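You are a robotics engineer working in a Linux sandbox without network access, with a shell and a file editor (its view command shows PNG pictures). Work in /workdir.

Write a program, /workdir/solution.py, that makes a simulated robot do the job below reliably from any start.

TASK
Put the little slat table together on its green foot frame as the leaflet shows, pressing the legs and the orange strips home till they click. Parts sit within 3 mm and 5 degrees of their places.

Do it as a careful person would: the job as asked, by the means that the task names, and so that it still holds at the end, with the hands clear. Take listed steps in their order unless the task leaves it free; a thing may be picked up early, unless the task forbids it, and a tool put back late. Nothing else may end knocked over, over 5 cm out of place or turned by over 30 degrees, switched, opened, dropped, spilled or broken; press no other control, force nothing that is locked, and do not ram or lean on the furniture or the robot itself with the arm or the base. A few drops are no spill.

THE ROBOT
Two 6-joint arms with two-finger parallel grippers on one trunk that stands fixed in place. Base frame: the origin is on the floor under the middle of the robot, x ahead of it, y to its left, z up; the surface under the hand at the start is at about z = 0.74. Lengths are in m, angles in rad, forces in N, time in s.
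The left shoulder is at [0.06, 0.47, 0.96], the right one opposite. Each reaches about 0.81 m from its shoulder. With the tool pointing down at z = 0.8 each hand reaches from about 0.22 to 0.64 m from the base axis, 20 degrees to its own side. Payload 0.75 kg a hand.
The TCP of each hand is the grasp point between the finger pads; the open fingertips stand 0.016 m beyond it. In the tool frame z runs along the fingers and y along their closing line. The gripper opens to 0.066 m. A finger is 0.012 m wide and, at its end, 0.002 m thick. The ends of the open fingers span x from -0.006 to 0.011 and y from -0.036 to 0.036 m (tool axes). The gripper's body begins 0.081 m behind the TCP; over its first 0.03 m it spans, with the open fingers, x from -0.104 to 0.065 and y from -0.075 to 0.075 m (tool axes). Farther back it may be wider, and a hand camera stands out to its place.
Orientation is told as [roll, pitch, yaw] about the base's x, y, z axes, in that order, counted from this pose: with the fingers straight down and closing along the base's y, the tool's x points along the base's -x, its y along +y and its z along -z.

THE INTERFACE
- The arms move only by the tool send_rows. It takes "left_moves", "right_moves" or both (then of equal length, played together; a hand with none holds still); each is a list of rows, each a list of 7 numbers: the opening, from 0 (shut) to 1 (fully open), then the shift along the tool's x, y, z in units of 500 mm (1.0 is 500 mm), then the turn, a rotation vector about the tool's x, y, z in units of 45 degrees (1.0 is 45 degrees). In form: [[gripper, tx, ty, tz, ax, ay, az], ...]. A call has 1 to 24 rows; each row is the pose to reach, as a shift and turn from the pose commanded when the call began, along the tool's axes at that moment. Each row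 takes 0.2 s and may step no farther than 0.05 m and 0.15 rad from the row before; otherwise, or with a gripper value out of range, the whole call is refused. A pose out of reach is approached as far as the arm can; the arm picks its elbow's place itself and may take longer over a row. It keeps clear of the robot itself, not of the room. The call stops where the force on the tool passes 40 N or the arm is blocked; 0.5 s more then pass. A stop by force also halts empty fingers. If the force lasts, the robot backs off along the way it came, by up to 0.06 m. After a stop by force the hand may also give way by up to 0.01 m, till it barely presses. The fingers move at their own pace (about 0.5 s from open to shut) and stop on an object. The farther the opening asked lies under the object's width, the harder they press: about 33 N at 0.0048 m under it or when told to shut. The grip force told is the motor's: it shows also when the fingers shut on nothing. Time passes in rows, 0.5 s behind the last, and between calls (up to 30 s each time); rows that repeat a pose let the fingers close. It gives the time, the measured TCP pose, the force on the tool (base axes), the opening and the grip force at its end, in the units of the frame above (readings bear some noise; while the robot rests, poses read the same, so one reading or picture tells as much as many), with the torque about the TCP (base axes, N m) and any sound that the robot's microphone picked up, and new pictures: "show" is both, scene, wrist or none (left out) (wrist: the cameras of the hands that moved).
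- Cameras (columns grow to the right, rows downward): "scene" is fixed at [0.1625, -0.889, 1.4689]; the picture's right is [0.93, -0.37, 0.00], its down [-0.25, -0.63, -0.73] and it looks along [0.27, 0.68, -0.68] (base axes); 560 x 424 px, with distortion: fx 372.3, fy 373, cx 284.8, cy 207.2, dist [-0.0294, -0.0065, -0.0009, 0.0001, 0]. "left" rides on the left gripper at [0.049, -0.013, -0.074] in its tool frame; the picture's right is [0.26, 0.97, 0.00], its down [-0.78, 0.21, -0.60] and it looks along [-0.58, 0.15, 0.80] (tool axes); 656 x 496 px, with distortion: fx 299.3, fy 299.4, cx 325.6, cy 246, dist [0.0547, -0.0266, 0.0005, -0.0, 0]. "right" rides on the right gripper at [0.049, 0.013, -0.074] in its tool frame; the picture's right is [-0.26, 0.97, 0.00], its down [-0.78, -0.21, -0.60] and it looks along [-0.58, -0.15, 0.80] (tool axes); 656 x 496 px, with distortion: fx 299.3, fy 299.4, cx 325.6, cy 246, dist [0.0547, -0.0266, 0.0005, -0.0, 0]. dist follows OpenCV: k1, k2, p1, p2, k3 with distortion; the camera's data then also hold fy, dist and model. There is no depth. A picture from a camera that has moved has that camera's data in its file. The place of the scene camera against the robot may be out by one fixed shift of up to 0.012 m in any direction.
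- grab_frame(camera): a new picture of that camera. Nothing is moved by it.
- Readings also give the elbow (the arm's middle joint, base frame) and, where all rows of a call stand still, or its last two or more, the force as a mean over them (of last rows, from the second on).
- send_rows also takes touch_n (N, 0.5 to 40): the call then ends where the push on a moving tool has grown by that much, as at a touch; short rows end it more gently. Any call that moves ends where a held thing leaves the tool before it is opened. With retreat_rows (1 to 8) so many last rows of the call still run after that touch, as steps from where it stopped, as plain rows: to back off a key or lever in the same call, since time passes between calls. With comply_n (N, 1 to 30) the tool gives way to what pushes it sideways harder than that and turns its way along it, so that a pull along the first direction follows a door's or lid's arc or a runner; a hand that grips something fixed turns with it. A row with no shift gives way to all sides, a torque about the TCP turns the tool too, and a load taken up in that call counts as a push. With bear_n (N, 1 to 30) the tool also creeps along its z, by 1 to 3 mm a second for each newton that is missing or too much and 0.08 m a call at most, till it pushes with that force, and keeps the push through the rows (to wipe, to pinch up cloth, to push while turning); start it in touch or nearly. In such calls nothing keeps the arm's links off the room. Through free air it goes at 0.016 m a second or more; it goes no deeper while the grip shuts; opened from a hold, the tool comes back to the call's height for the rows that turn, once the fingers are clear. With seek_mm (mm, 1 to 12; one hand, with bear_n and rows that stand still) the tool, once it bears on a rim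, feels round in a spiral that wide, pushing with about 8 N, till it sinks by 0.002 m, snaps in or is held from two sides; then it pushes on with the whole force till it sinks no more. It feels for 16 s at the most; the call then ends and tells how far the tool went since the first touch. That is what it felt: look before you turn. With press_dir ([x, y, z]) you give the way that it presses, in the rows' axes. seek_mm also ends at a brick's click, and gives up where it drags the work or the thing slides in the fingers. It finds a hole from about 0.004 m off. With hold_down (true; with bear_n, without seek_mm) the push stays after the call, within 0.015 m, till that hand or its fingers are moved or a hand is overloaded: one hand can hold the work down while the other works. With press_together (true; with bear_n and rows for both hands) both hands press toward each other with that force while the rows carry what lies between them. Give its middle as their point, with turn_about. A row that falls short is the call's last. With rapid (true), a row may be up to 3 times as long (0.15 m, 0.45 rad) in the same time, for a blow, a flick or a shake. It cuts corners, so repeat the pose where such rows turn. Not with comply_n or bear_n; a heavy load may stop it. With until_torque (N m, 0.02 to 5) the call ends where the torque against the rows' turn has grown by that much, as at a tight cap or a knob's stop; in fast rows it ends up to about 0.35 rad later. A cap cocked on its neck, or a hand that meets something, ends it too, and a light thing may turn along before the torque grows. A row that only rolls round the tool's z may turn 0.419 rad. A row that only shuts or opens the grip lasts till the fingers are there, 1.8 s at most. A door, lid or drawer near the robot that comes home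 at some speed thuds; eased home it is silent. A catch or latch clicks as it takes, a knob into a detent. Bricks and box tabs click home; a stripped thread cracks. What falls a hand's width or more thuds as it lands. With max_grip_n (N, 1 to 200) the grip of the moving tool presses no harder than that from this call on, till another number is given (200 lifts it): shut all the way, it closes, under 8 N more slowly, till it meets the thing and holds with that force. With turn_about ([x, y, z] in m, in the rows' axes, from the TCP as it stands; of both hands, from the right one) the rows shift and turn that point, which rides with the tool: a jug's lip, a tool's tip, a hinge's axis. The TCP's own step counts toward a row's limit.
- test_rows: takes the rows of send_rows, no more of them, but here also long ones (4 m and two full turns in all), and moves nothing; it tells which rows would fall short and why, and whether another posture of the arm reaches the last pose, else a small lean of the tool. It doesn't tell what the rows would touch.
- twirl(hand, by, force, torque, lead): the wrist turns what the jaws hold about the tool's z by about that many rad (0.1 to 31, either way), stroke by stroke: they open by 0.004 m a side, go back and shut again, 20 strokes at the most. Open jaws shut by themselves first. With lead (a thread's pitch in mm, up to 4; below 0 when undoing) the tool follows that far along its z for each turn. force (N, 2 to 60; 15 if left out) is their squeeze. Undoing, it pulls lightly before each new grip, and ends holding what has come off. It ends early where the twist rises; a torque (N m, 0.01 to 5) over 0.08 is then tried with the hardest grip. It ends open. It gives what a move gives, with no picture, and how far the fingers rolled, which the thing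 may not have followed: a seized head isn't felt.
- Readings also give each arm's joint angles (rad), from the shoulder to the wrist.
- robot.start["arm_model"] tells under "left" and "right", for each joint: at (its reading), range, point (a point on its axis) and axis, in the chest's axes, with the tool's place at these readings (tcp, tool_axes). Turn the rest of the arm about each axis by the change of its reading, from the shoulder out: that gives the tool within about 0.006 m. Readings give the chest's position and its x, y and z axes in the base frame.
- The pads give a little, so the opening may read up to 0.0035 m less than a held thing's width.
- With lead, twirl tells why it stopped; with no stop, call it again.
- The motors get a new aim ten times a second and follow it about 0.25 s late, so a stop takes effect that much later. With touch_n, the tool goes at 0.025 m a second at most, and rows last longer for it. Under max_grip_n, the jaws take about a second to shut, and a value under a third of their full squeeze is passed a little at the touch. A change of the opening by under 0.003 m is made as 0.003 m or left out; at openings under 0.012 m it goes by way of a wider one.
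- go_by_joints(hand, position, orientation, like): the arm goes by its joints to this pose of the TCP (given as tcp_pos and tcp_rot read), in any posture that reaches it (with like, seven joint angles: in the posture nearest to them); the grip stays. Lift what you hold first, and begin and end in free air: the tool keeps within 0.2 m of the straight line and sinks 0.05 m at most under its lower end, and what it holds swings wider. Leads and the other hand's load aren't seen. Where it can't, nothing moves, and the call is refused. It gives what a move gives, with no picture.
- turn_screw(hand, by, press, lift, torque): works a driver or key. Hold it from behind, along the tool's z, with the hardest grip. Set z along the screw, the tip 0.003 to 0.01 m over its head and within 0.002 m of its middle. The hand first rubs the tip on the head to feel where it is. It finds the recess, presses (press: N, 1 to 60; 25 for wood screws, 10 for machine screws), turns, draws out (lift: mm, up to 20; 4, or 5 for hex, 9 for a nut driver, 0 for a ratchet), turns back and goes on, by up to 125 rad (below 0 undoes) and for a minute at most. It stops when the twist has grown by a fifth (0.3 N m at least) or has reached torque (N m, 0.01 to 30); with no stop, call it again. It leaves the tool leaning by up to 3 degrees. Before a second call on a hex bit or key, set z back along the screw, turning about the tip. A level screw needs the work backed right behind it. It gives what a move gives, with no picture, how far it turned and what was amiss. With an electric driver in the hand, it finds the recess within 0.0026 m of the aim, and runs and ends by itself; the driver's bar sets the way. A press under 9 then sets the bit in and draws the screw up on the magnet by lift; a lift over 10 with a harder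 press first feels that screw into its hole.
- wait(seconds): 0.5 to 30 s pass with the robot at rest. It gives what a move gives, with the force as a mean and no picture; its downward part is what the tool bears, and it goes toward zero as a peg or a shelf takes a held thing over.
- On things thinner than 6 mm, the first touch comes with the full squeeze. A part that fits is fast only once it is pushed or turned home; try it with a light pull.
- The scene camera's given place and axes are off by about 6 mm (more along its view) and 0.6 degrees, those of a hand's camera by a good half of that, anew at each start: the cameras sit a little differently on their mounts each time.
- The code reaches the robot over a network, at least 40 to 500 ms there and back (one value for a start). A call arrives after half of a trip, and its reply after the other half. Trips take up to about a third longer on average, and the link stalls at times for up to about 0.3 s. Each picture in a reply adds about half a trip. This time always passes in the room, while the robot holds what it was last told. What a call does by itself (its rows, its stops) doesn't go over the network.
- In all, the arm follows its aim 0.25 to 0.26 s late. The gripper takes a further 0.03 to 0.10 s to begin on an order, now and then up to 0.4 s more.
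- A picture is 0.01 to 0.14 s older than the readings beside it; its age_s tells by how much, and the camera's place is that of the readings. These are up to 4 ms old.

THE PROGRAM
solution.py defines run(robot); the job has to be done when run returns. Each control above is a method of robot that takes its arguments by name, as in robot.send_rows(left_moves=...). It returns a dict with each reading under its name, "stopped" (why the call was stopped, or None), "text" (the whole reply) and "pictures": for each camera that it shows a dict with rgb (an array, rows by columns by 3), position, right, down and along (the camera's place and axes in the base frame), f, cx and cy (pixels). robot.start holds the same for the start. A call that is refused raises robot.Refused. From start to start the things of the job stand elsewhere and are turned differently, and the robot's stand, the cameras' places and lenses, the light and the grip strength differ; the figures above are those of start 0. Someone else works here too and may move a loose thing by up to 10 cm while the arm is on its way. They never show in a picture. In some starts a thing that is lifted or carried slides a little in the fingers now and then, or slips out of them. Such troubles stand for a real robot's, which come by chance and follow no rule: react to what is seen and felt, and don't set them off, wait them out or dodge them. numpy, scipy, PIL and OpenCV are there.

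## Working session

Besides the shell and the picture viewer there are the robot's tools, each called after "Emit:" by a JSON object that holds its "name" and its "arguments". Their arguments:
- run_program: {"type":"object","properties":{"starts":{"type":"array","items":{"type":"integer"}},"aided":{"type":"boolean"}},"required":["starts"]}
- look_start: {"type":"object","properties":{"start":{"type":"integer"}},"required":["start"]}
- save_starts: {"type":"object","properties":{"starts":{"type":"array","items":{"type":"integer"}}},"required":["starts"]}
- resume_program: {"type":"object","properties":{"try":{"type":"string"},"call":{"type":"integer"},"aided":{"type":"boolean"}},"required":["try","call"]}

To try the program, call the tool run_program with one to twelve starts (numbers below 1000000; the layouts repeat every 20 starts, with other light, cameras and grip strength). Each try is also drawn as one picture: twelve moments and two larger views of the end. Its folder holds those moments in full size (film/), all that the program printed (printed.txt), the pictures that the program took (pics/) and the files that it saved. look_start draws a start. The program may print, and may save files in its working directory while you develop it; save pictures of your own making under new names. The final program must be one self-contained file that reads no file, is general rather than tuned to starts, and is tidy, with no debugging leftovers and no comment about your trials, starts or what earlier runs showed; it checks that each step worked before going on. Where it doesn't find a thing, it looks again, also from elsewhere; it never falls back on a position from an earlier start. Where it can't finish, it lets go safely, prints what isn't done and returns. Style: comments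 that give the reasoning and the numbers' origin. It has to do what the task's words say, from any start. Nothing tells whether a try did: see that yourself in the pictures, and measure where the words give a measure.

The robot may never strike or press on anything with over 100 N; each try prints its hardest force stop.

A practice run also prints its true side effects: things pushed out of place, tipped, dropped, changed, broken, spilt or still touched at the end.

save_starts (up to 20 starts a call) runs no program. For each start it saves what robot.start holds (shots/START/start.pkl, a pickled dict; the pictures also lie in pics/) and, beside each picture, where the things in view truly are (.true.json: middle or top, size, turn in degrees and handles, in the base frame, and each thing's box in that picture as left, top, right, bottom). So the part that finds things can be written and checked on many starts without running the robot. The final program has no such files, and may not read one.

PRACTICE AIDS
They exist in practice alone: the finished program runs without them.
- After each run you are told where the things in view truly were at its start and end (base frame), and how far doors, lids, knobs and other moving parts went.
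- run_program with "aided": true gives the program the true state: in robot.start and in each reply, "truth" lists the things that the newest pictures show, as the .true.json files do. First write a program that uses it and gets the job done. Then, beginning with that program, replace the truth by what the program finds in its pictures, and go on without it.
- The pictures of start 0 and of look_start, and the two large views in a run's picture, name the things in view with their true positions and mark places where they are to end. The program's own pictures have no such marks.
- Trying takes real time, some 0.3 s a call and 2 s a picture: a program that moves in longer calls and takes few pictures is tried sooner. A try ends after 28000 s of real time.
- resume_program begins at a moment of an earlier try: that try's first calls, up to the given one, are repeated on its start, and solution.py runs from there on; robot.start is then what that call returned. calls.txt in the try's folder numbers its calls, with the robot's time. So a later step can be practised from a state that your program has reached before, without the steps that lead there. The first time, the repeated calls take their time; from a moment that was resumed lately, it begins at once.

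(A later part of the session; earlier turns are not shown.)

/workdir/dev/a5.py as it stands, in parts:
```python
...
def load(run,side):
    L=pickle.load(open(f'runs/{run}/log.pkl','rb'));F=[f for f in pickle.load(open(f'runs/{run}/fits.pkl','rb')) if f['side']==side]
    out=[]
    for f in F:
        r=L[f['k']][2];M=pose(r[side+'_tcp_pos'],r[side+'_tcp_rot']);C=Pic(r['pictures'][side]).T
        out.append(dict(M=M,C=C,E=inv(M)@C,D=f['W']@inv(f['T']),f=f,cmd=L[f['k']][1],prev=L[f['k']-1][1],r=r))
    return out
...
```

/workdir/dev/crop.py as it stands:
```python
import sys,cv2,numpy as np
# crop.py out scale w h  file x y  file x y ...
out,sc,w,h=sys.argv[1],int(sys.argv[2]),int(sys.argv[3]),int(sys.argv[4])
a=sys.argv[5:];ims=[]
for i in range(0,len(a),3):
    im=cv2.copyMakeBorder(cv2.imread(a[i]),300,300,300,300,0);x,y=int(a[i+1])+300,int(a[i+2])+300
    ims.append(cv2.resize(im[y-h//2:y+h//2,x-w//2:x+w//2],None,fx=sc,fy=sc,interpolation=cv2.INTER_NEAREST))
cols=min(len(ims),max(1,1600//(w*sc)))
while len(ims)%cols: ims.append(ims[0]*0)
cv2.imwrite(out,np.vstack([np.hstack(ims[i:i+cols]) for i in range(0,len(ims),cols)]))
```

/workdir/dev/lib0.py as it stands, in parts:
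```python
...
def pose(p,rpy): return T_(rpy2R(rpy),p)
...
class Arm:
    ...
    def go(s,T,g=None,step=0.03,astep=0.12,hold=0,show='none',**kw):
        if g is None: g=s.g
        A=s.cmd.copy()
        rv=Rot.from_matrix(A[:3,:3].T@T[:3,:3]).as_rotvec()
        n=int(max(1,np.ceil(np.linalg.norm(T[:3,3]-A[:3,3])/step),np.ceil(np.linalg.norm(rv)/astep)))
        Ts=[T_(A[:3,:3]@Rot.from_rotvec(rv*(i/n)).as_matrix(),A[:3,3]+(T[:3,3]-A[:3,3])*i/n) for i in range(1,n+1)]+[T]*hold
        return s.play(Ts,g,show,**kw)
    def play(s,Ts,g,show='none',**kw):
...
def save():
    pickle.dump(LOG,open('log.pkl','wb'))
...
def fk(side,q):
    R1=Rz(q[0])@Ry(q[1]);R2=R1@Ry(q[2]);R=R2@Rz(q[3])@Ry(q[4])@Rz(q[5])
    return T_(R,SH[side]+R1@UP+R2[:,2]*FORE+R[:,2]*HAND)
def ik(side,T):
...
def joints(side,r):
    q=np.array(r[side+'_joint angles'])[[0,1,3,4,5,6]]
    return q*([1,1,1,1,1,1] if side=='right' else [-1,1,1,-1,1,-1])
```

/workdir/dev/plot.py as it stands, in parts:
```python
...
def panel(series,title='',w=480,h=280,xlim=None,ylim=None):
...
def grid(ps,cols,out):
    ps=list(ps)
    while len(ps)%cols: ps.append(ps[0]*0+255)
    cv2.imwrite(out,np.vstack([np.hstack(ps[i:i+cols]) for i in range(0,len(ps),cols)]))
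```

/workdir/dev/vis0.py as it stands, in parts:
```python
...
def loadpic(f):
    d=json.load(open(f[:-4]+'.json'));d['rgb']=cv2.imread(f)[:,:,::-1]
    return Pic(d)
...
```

View /workdir/v/a.png

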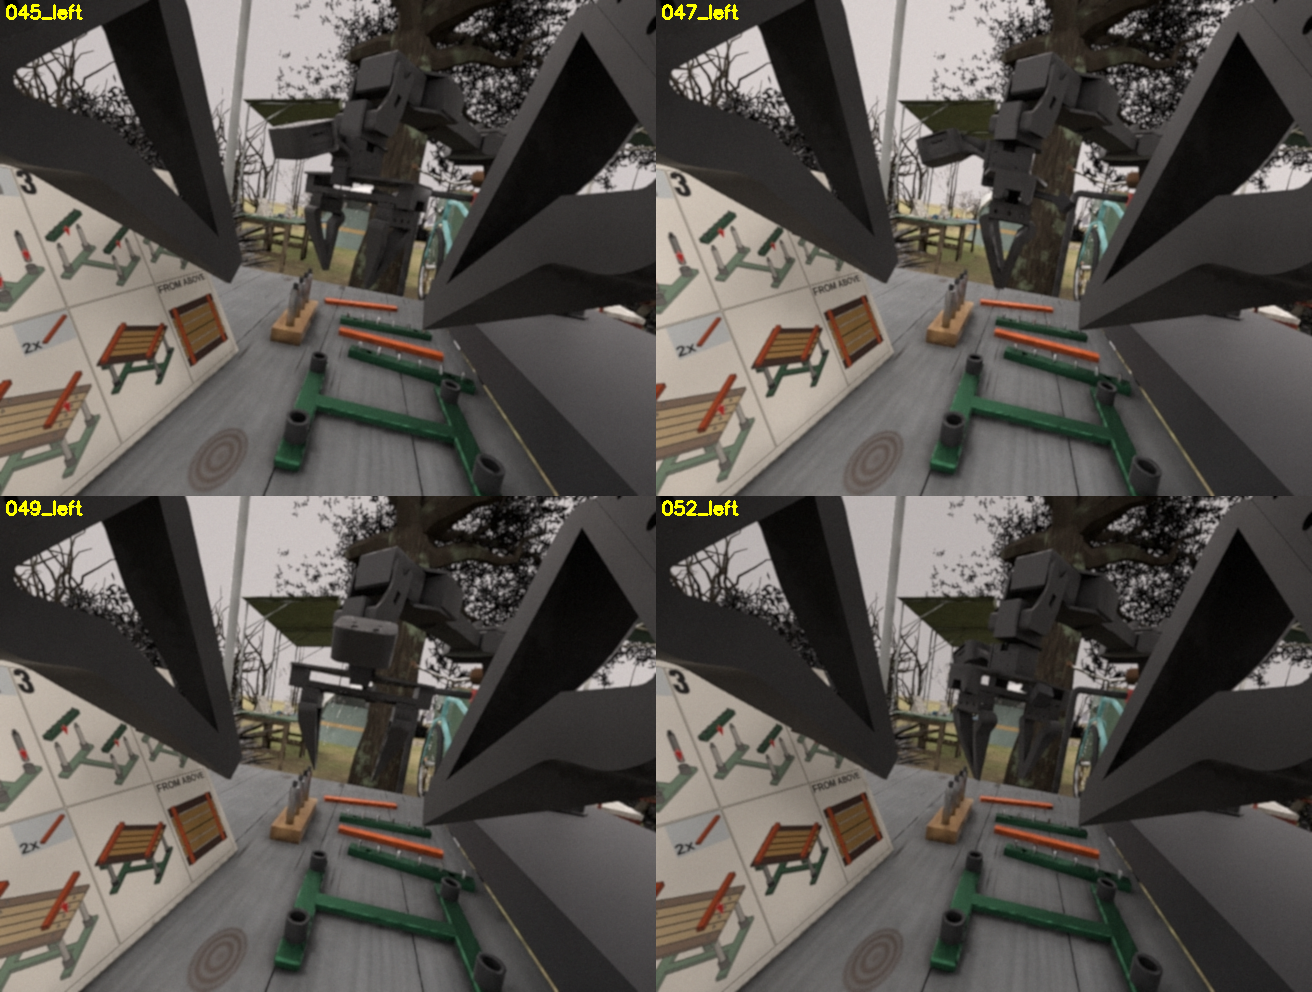

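View /workdir/v/b.png

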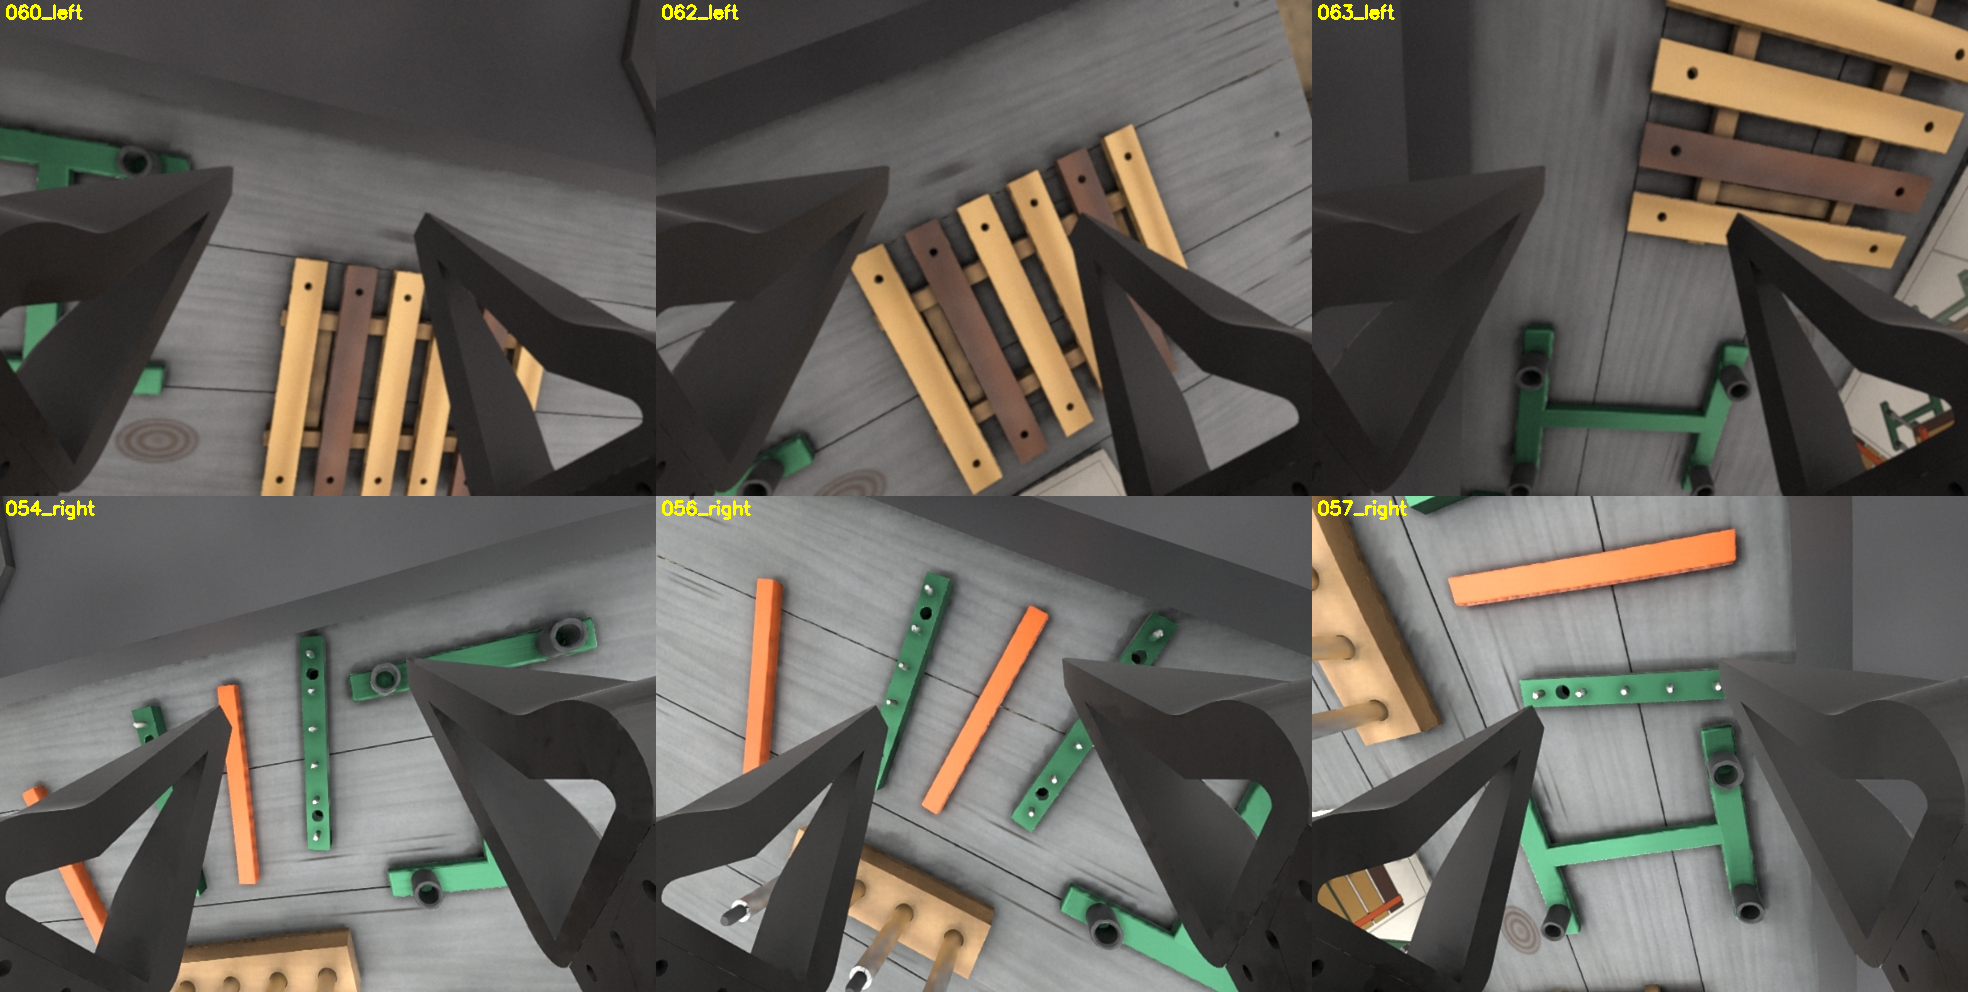

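```bash
cd /workdir; python - <<'EOF'
import cv2,numpy as np
ims=[cv2.resize(cv2.imread(f'shots/{s}/pics/000_scene.png'),None,fx=1.5,fy=1.5,interpolation=cv2.INTER_CUBIC) for s in (1,8,14,3)]
cv2.imwrite('v/a.png',np.vstack([np.hstack(ims[:2]),np.hstack(ims[2:])]))
EOF
```

```text
(no output)
```

View /workdir/v/a.png

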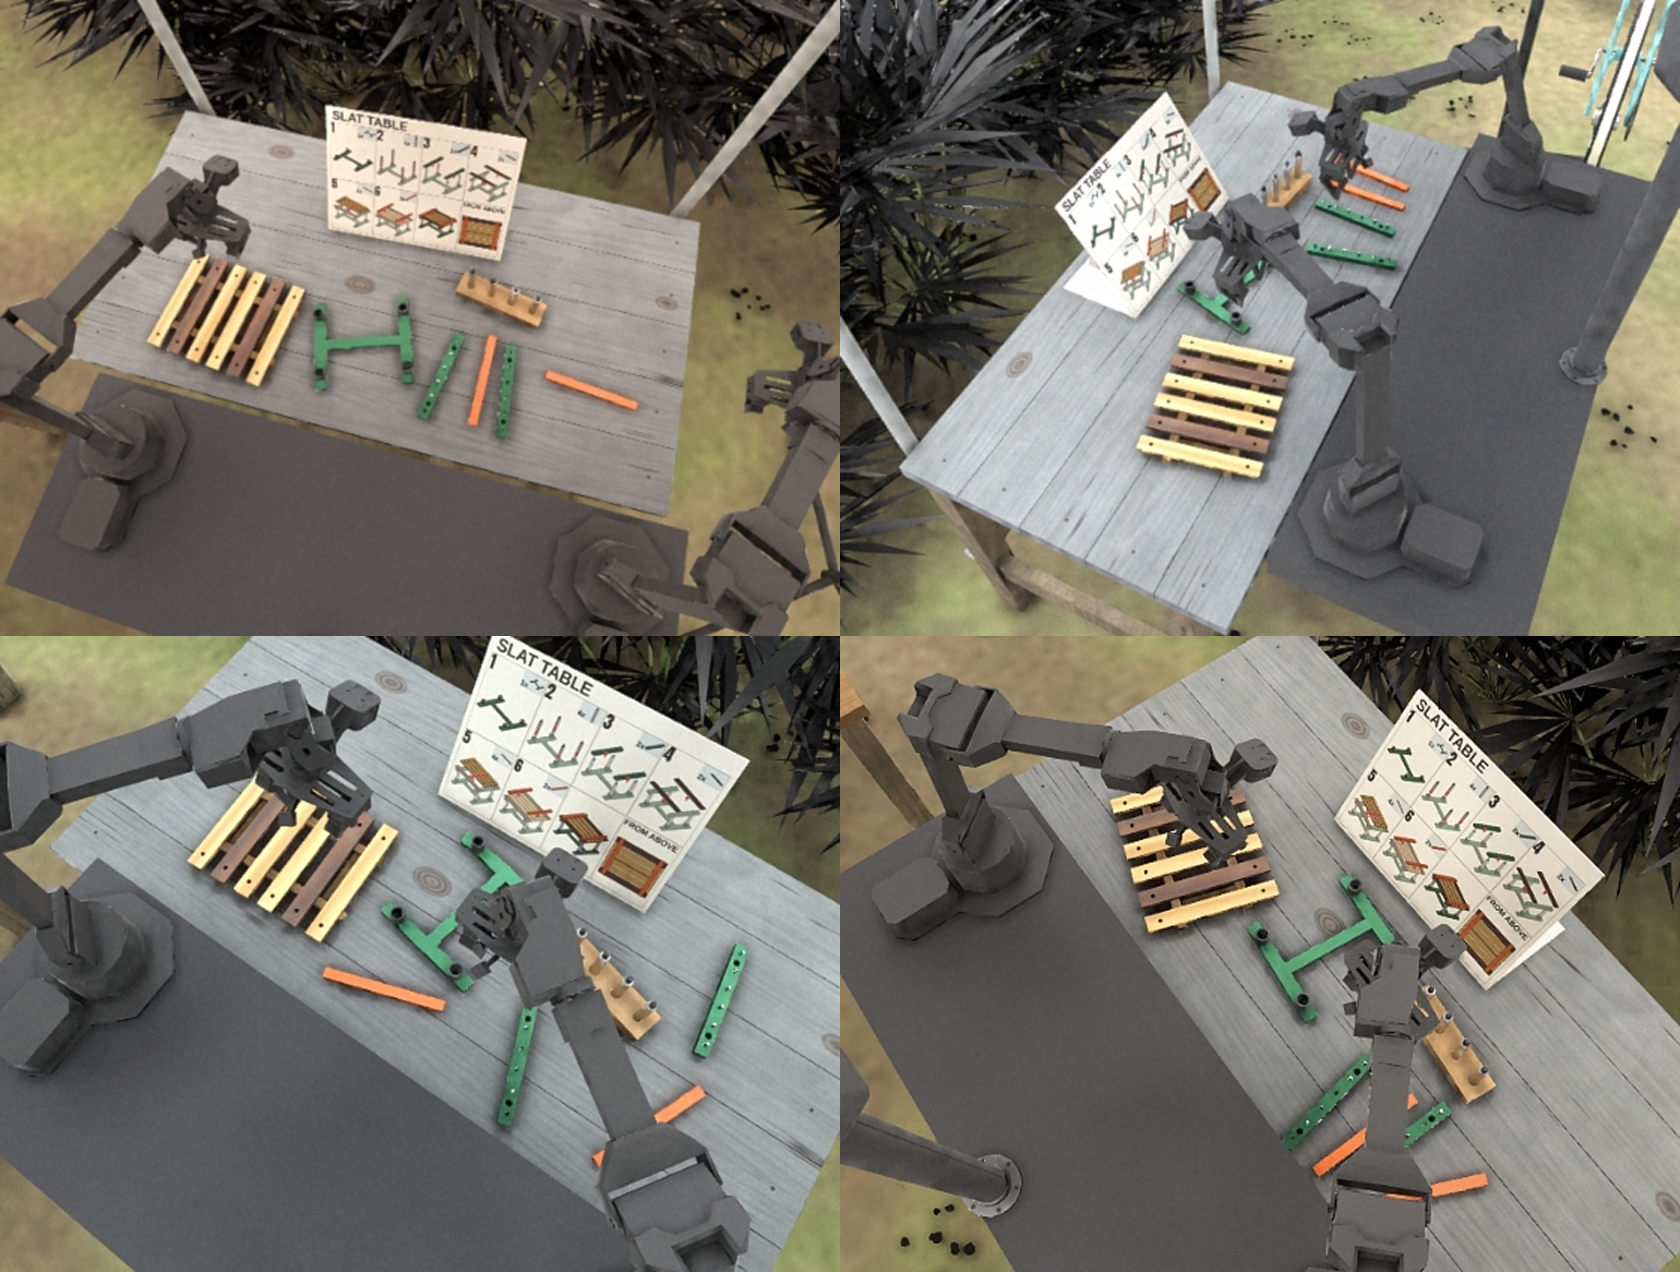

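```bash
cd /workdir; cat > /tmp/t.py <<'EOF'
import sys;sys.path.insert(0,'dev')
from vis0 import *
np.set_printoptions(precision=3,suppress=True)
off={1:(0,0),8:(840,0),14:(0,636),3:(840,636)}
def ray(s,u,v):
    p=loadpic(f'shots/{s}/pics/000_scene.png');uv=(np.array([u,v])-off[s])/1.5
    return p.T[:3,3],p.T[:3,:3]@p.ray(uv)[0]
def tri(obs):
    A=np.zeros((3,3));b=np.zeros(3)
    for o in obs:
        c,d=ray(*o);d/=np.linalg.norm(d);M=np.eye(3)-np.outer(d,d);A+=M;b+=M@c
    return np.linalg.solve(A,b)
def onz(z,*o): c,d=ray(*o);return c+d*(z-c[2])/d[2]
print('plat FL',tri([(1,97,372),(8,1266,568),(14,97,858),(3,1012,772)]),'FR',tri([(1,686,530),(8,1474,134)]))
for s,bl,br,tl,tr in [(1,(328,229),(500,261),(326,105),(526,138)),(8,(1136,318),(1228,190),(1054,206),(1167,92)),(14,(438,795),(642,912),None,(749,761)),(3,(1334,811),(1486,990),(1420,689),(1605,876))]:
    a,b=onz(.74,s,*bl),onz(.74,s,*br);print(s,a,b)
    for t,p in((tl,a),(tr,b)):
        if t:
            c,d=ray(s,*t);print('   top',[onz(z,s,*t) for z in (.97,1.0)])
print('table1',[onz(.74,1,*p) for p in [(70,358),(668,517),(700,222),(186,111)]])
print('table8',[onz(.74,8,*p) for p in [(1232,628),(1466,146),(1228,82),(903,465)]])
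print('table14',[onz(.74,14,*p) for p in [(50,847),(250,637)]])
EOF
python /tmp/t.py
```

```text
plat FL [0.173 0.597 0.835] FR [ 0.175 -0.599  0.866]
1 [0.65  0.263 0.74 ] [ 0.675 -0.157  0.74 ]
   top [array([0.825, 0.286, 0.97 ]), array([0.803, 0.273, 1.   ])]
   top [array([ 0.853, -0.144,  0.97 ]), array([ 0.83 , -0.144,  1.   ])]
8 [0.678 0.171 0.74 ] [ 0.687 -0.284  0.74 ]
   top [array([0.862, 0.139, 0.97 ]), array([0.838, 0.164, 1.   ])]
   top [array([ 0.848, -0.302,  0.97 ]), array([ 0.825, -0.266,  1.   ])]
14 [0.641 0.237 0.74 ] [ 0.646 -0.182  0.74 ]
   top [array([ 0.828, -0.187,  0.97 ]), array([ 0.801, -0.185,  1.   ])]
3 [0.626 0.235 0.74 ] [ 0.616 -0.2    0.74 ]
   top [array([0.789, 0.235, 0.97 ]), array([0.769, 0.22 , 1.   ])]
   top [array([ 0.788, -0.198,  0.97 ]), array([ 0.768, -0.201,  1.   ])]
table1 [array([0.192, 0.724, 0.74 ]), array([ 0.206, -0.613,  0.74 ]), array([ 0.905, -0.608,  0.74 ]), array([0.886, 0.741, 0.74 ])]
table8 [array([0.185, 0.68 , 0.74 ]), array([ 0.199, -0.708,  0.74 ]), array([ 0.897, -0.693,  0.74 ]), array([0.892, 0.677, 0.74 ])]
table14 [array([0.164, 0.757, 0.74 ]), array([0.734, 0.756, 0.74 ])]
```

```bash
cd /workdir; P=runs/006_start19/pics; python dev/crop.py v/a.png 4 130 110 $P/031_right.png 270 100 $P/028_right.png 590 70 $P/031_right.png 370 340  $P/103_left.png 330 60 $P/092_left.png 480 80 $P/092_left.png 200 370  $P/067_right.png 340 250 $P/074_right.png 215 140 $P/044_right.png 130 140
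```

```text
(no output)
```

View /workdir/v/a.png

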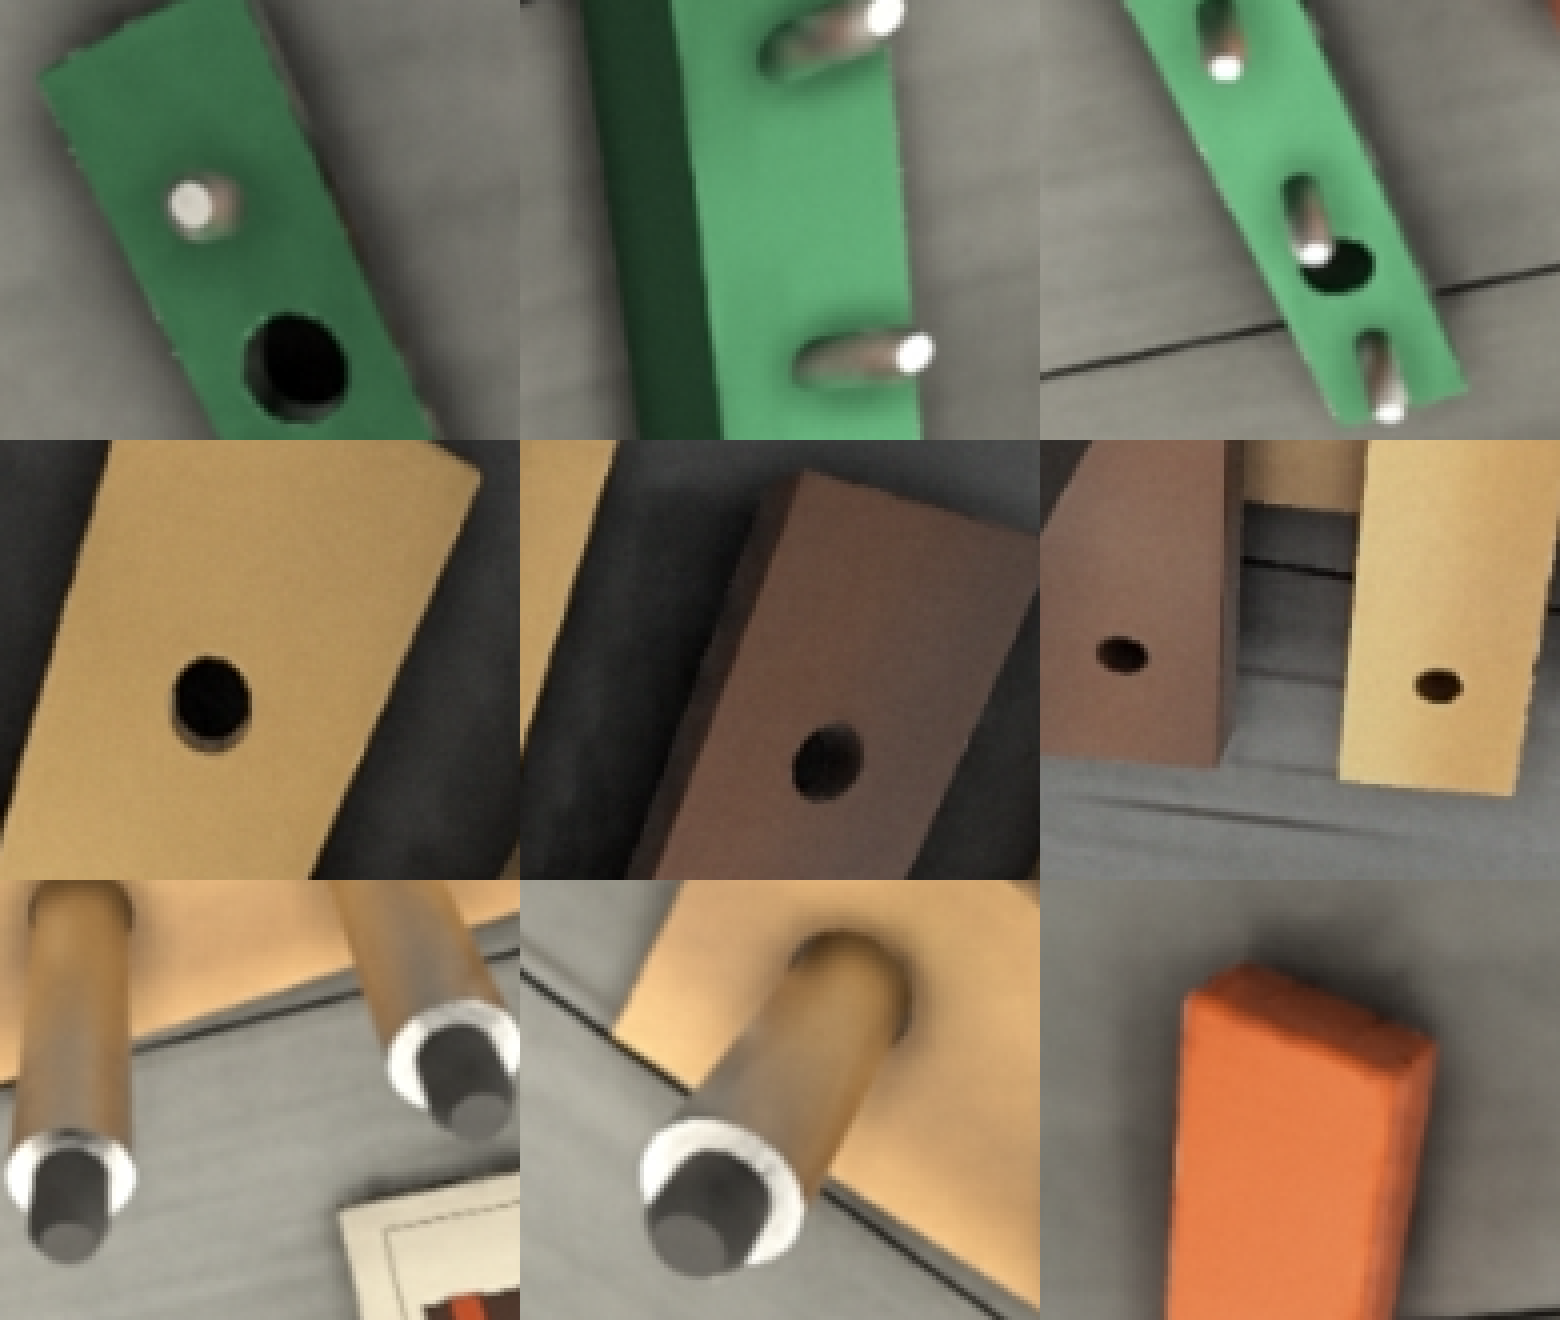

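```bash
cd /workdir; cat > dev/e7.py <<'EOF'
def run(robot):
    R=Arm(robot,'right');L=Arm(robot,'left')
    L.go(pose([0.33,0.4,1.02],[0,0,0]))
    R.go(pose([0.36,-0.08,0.95],[0,-0.2,0.7]))
    p,o=[0.38,-0.03,0.89],[0,-0.2,0.7]
    R.r=robot.go_by_joints(hand='right',position=p,orientation=o,like=R.r['right_joint angles']);R.cmd=pose(p,o)
    q0=ik('right',R.cmd);amp=np.array([.7,2,1.3,1,1,1])*1e-3
    seq=list(range(0,26,2))+list(range(24,-26,-2))+list(range(-24,26,2))
    for k in seq: R.play([fk('right',q0+amp*k)],0.4)
    rng=np.random.default_rng(0);k=np.zeros(6)
    for i in range(50):
        k=np.clip(k*0.5+rng.normal(0,12,6),-30,30);R.play([fk('right',q0+amp*k)],0.4)
    save()
EOF
cat dev/lib0.py dev/e7.py > solution.py
```

```text
(no output)
```

Emit:
{"name": "run_program", "arguments": {"starts": [5,26]}}

```text
start 5: the program ran to its end; ended at 128 s after 116 calls; force stops 0; side effects: none; picture: runs/009_start5/film.png
truly, at the start (base frame, m): foot frame middle [0.325, -0.043, 0.757], turned 1.0 degrees; pegged rail middle [0.278, -0.187, 0.754], turned -99.0 degrees; pegged rail middle [0.31, -0.354, 0.754], turned -88.0 degrees; dark slat middle [0.406, 0.377, 0.756], turned 1.0 degrees; pale slat middle [0.406, 0.427, 0.756], turned 1.0 degrees; pale slat middle [0.407, 0.327, 0.756], turned 1.0 degrees; pale slat middle [0.408, 0.277, 0.756], turned 1.0 degrees; pale slat middle [0.409, 0.177, 0.756], turned 1.0 degrees; dark slat middle [0.408, 0.227, 0.756], turned 1.0 degrees; table leg middle [0.496, -0.215, 0.797], turned -88.0 degrees; table leg middle [0.497, -0.265, 0.797], turned -88.0 degrees; table leg middle [0.499, -0.315, 0.797], turned -88.0 degrees; table leg middle [0.5, -0.365, 0.797], turned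 -88.0 degrees; keeper strip middle [0.305, -0.275, 0.746], turned -96.0 degrees; keeper strip middle [0.367, -0.495, 0.746], turned -75.0 degrees; leg holder middle [0.498, -0.29, 0.753], turned -88.0 degrees
truly, at the end (base frame, m): foot frame middle [0.325, -0.043, 0.757], turned 1.0 degrees; pegged rail middle [0.278, -0.187, 0.754], turned -99.0 degrees; pegged rail middle [0.31, -0.354, 0.754], turned -88.0 degrees; dark slat middle [0.406, 0.377, 0.756], turned 1.0 degrees; pale slat middle [0.406, 0.427, 0.756], turned 1.0 degrees; pale slat middle [0.407, 0.327, 0.756], turned 1.0 degrees; pale slat middle [0.408, 0.277, 0.756], turned 1.0 degrees; pale slat middle [0.409, 0.177, 0.756], turned 1.0 degrees; dark slat middle [0.408, 0.227, 0.756], turned 1.0 degrees; table leg middle [0.496, -0.215, 0.797], turned -88.0 degrees; table leg middle [0.497, -0.265, 0.797], turned -88.0 degrees; table leg middle [0.499, -0.315, 0.797], turned -88.0 degrees; table leg middle [0.5, -0.365, 0.797], turned -88.0 degrees; keeper strip middle [0.305, -0.275, 0.746], turned -96.0 degrees; keeper strip middle [0.367, -0.495, 0.746], turned -75.0 degrees; table leaflet middle [0.659, 0.079, 0.873], turned -93.0 degrees

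start 26: the program ran to its end; ended at 93 s after 116 calls; force stops 0; side effects: none; picture: runs/009_start26/film.png
truly, at the start (base frame, m): foot frame middle [0.417, -0.085, 0.757], turned -1.0 degrees; pegged rail middle [0.278, -0.288, 0.754], turned -102.0 degrees; pegged rail middle [0.288, -0.481, 0.754], turned -88.0 degrees; dark slat middle [0.417, 0.329, 0.756], turned -7.0 degrees; pale slat middle [0.423, 0.378, 0.756], turned -7.0 degrees; pale slat middle [0.411, 0.279, 0.756], turned -7.0 degrees; pale slat middle [0.405, 0.229, 0.756], turned -7.0 degrees; pale slat middle [0.393, 0.13, 0.756], turned -7.0 degrees; dark slat middle [0.399, 0.18, 0.756], turned -7.0 degrees; table leg middle [0.505, -0.248, 0.797], turned -76.0 degrees; table leg middle [0.517, -0.296, 0.797], turned -76.0 degrees; table leg middle [0.529, -0.345, 0.797], turned -76.0 degrees; table leg middle [0.542, -0.393, 0.797], turned -76.0 degrees; keeper strip middle [0.338, -0.378, 0.746], turned -71.0 degrees; keeper strip middle [0.411, -0.552, 0.746], turned -90.0 degrees; slat rest middle [0.408, 0.254, 0.746], turned -97.0 degrees
truly, at the end (base frame, m): foot frame middle [0.417, -0.085, 0.757], turned -1.0 degrees; pegged rail middle [0.278, -0.288, 0.754], turned -102.0 degrees; pegged rail middle [0.288, -0.481, 0.754], turned -88.0 degrees; dark slat middle [0.417, 0.329, 0.756], turned -7.0 degrees; pale slat middle [0.423, 0.378, 0.756], turned -7.0 degrees; pale slat middle [0.411, 0.279, 0.756], turned -7.0 degrees; pale slat middle [0.405, 0.229, 0.756], turned -7.0 degrees; pale slat middle [0.393, 0.13, 0.756], turned -7.0 degrees; dark slat middle [0.399, 0.18, 0.756], turned -7.0 degrees; table leg middle [0.505, -0.248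, 0.797], turned -76.0 degrees; table leg middle [0.517, -0.296, 0.797], turned -76.0 degrees; table leg middle [0.529, -0.345, 0.797], turned -76.0 degrees; table leg middle [0.542, -0.393, 0.797], turned -76.0 degrees; keeper strip middle [0.338, -0.378, 0.746], turned -71.0 degrees; keeper strip middle [0.411, -0.552, 0.746], turned -90.0 degrees; slat rest middle [0.408, 0.254, 0.746], turned -97.0 degrees
```

```bash
cd /workdir; cat dev/plot.py; ls runs
```

```text
import cv2,numpy as np
COL=[(200,0,0),(0,0,220),(0,150,0),(0,140,200),(160,0,160),(100,100,100)]
def panel(series,title='',w=480,h=280,xlim=None,ylim=None):
    im=np.full((h,w,3),255,np.uint8)
    X=np.concatenate([np.asarray(s[0],float) for s in series]);Y=np.concatenate([np.asarray(s[1],float) for s in series])
    x0,x1=xlim or (X.min(),X.max()+1e-9);y0,y1=ylim or (Y.min(),Y.max()+1e-9)
    f=lambda x,y:(int(45+(x-x0)/(x1-x0)*(w-55)),int(h-22-(y-y0)/(y1-y0)*(h-42)))
    def ticks(a,b):
        s=10**np.floor(np.log10((b-a)/4));s*=[m for m in (1,2,5,10) if (b-a)/(s*m)<=8][0]
        return np.arange(np.ceil(a/s)*s,b,s)
    for t in ticks(x0,x1): cv2.line(im,f(t,y0),f(t,y1),(220,220,220));cv2.putText(im,f'{t:.3g}',(f(t,y0)[0]-10,h-6),0,.38,(0,0,0))
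    for t in ticks(y0,y1): cv2.line(im,f(x0,t),f(x1,t),(220,220,220));cv2.putText(im,f'{t:.3g}',(2,f(x0,t)[1]+4),0,.38,(0,0,0))
    for k,s in enumerate(series):
        P=[f(x,y) for x,y in zip(s[0],s[1])]
        for p in P: cv2.circle(im,p,2,COL[k%6],-1)
        if len(s)>2:
            for a,b in zip(P,P[1:]): cv2.line(im,a,b,COL[k%6],1,cv2.LINE_AA)
    cv2.putText(im,title,(50,14),0,.5,(0,0,0))
    return im
def grid(ps,cols,out):
    ps=list(ps)
    while len(ps)%cols: ps.append(ps[0]*0+255)
    cv2.imwrite(out,np.vstack([np.hstack(ps[i:i+cols]) for i in range(0,len(ps),cols)]))
002_start1
003_start0
004_start0
004_start20
005_start19
005_start9
006_start16
006_start19
007_start5
008_start5
009_start26
009_start5
```

```bash
cd /workdir; cat > /tmp/t.py <<'EOF'
import sys;sys.path.insert(0,'dev')
from lib0 import *
from plot import *
ps=[]
for run in ['009_start5','009_start26']:
    L=pickle.load(open(f'runs/{run}/log.pkl','rb'))[-113:]
    C=np.array([ik('right',c) for s,c,r in L]);Q=np.array([(joints('right',r)+ik('right',pose(r['right_tcp_pos'],r['right_tcp_rot'])))/2 for s,c,r in L])
    q0=C[0]
    for j in range(6):
        ps.append(panel([((C[:63,j]-q0[j])*1e3,(Q[:63,j]-q0[j])*1e3,1),((C[63:,j]-q0[j])*1e3,(Q[63:,j]-q0[j])*1e3)],f'{run} q{j}',w=520,h=330))
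grid(ps,3,'v/a.png')
EOF
python /tmp/t.py
```

```text
(no output)
```

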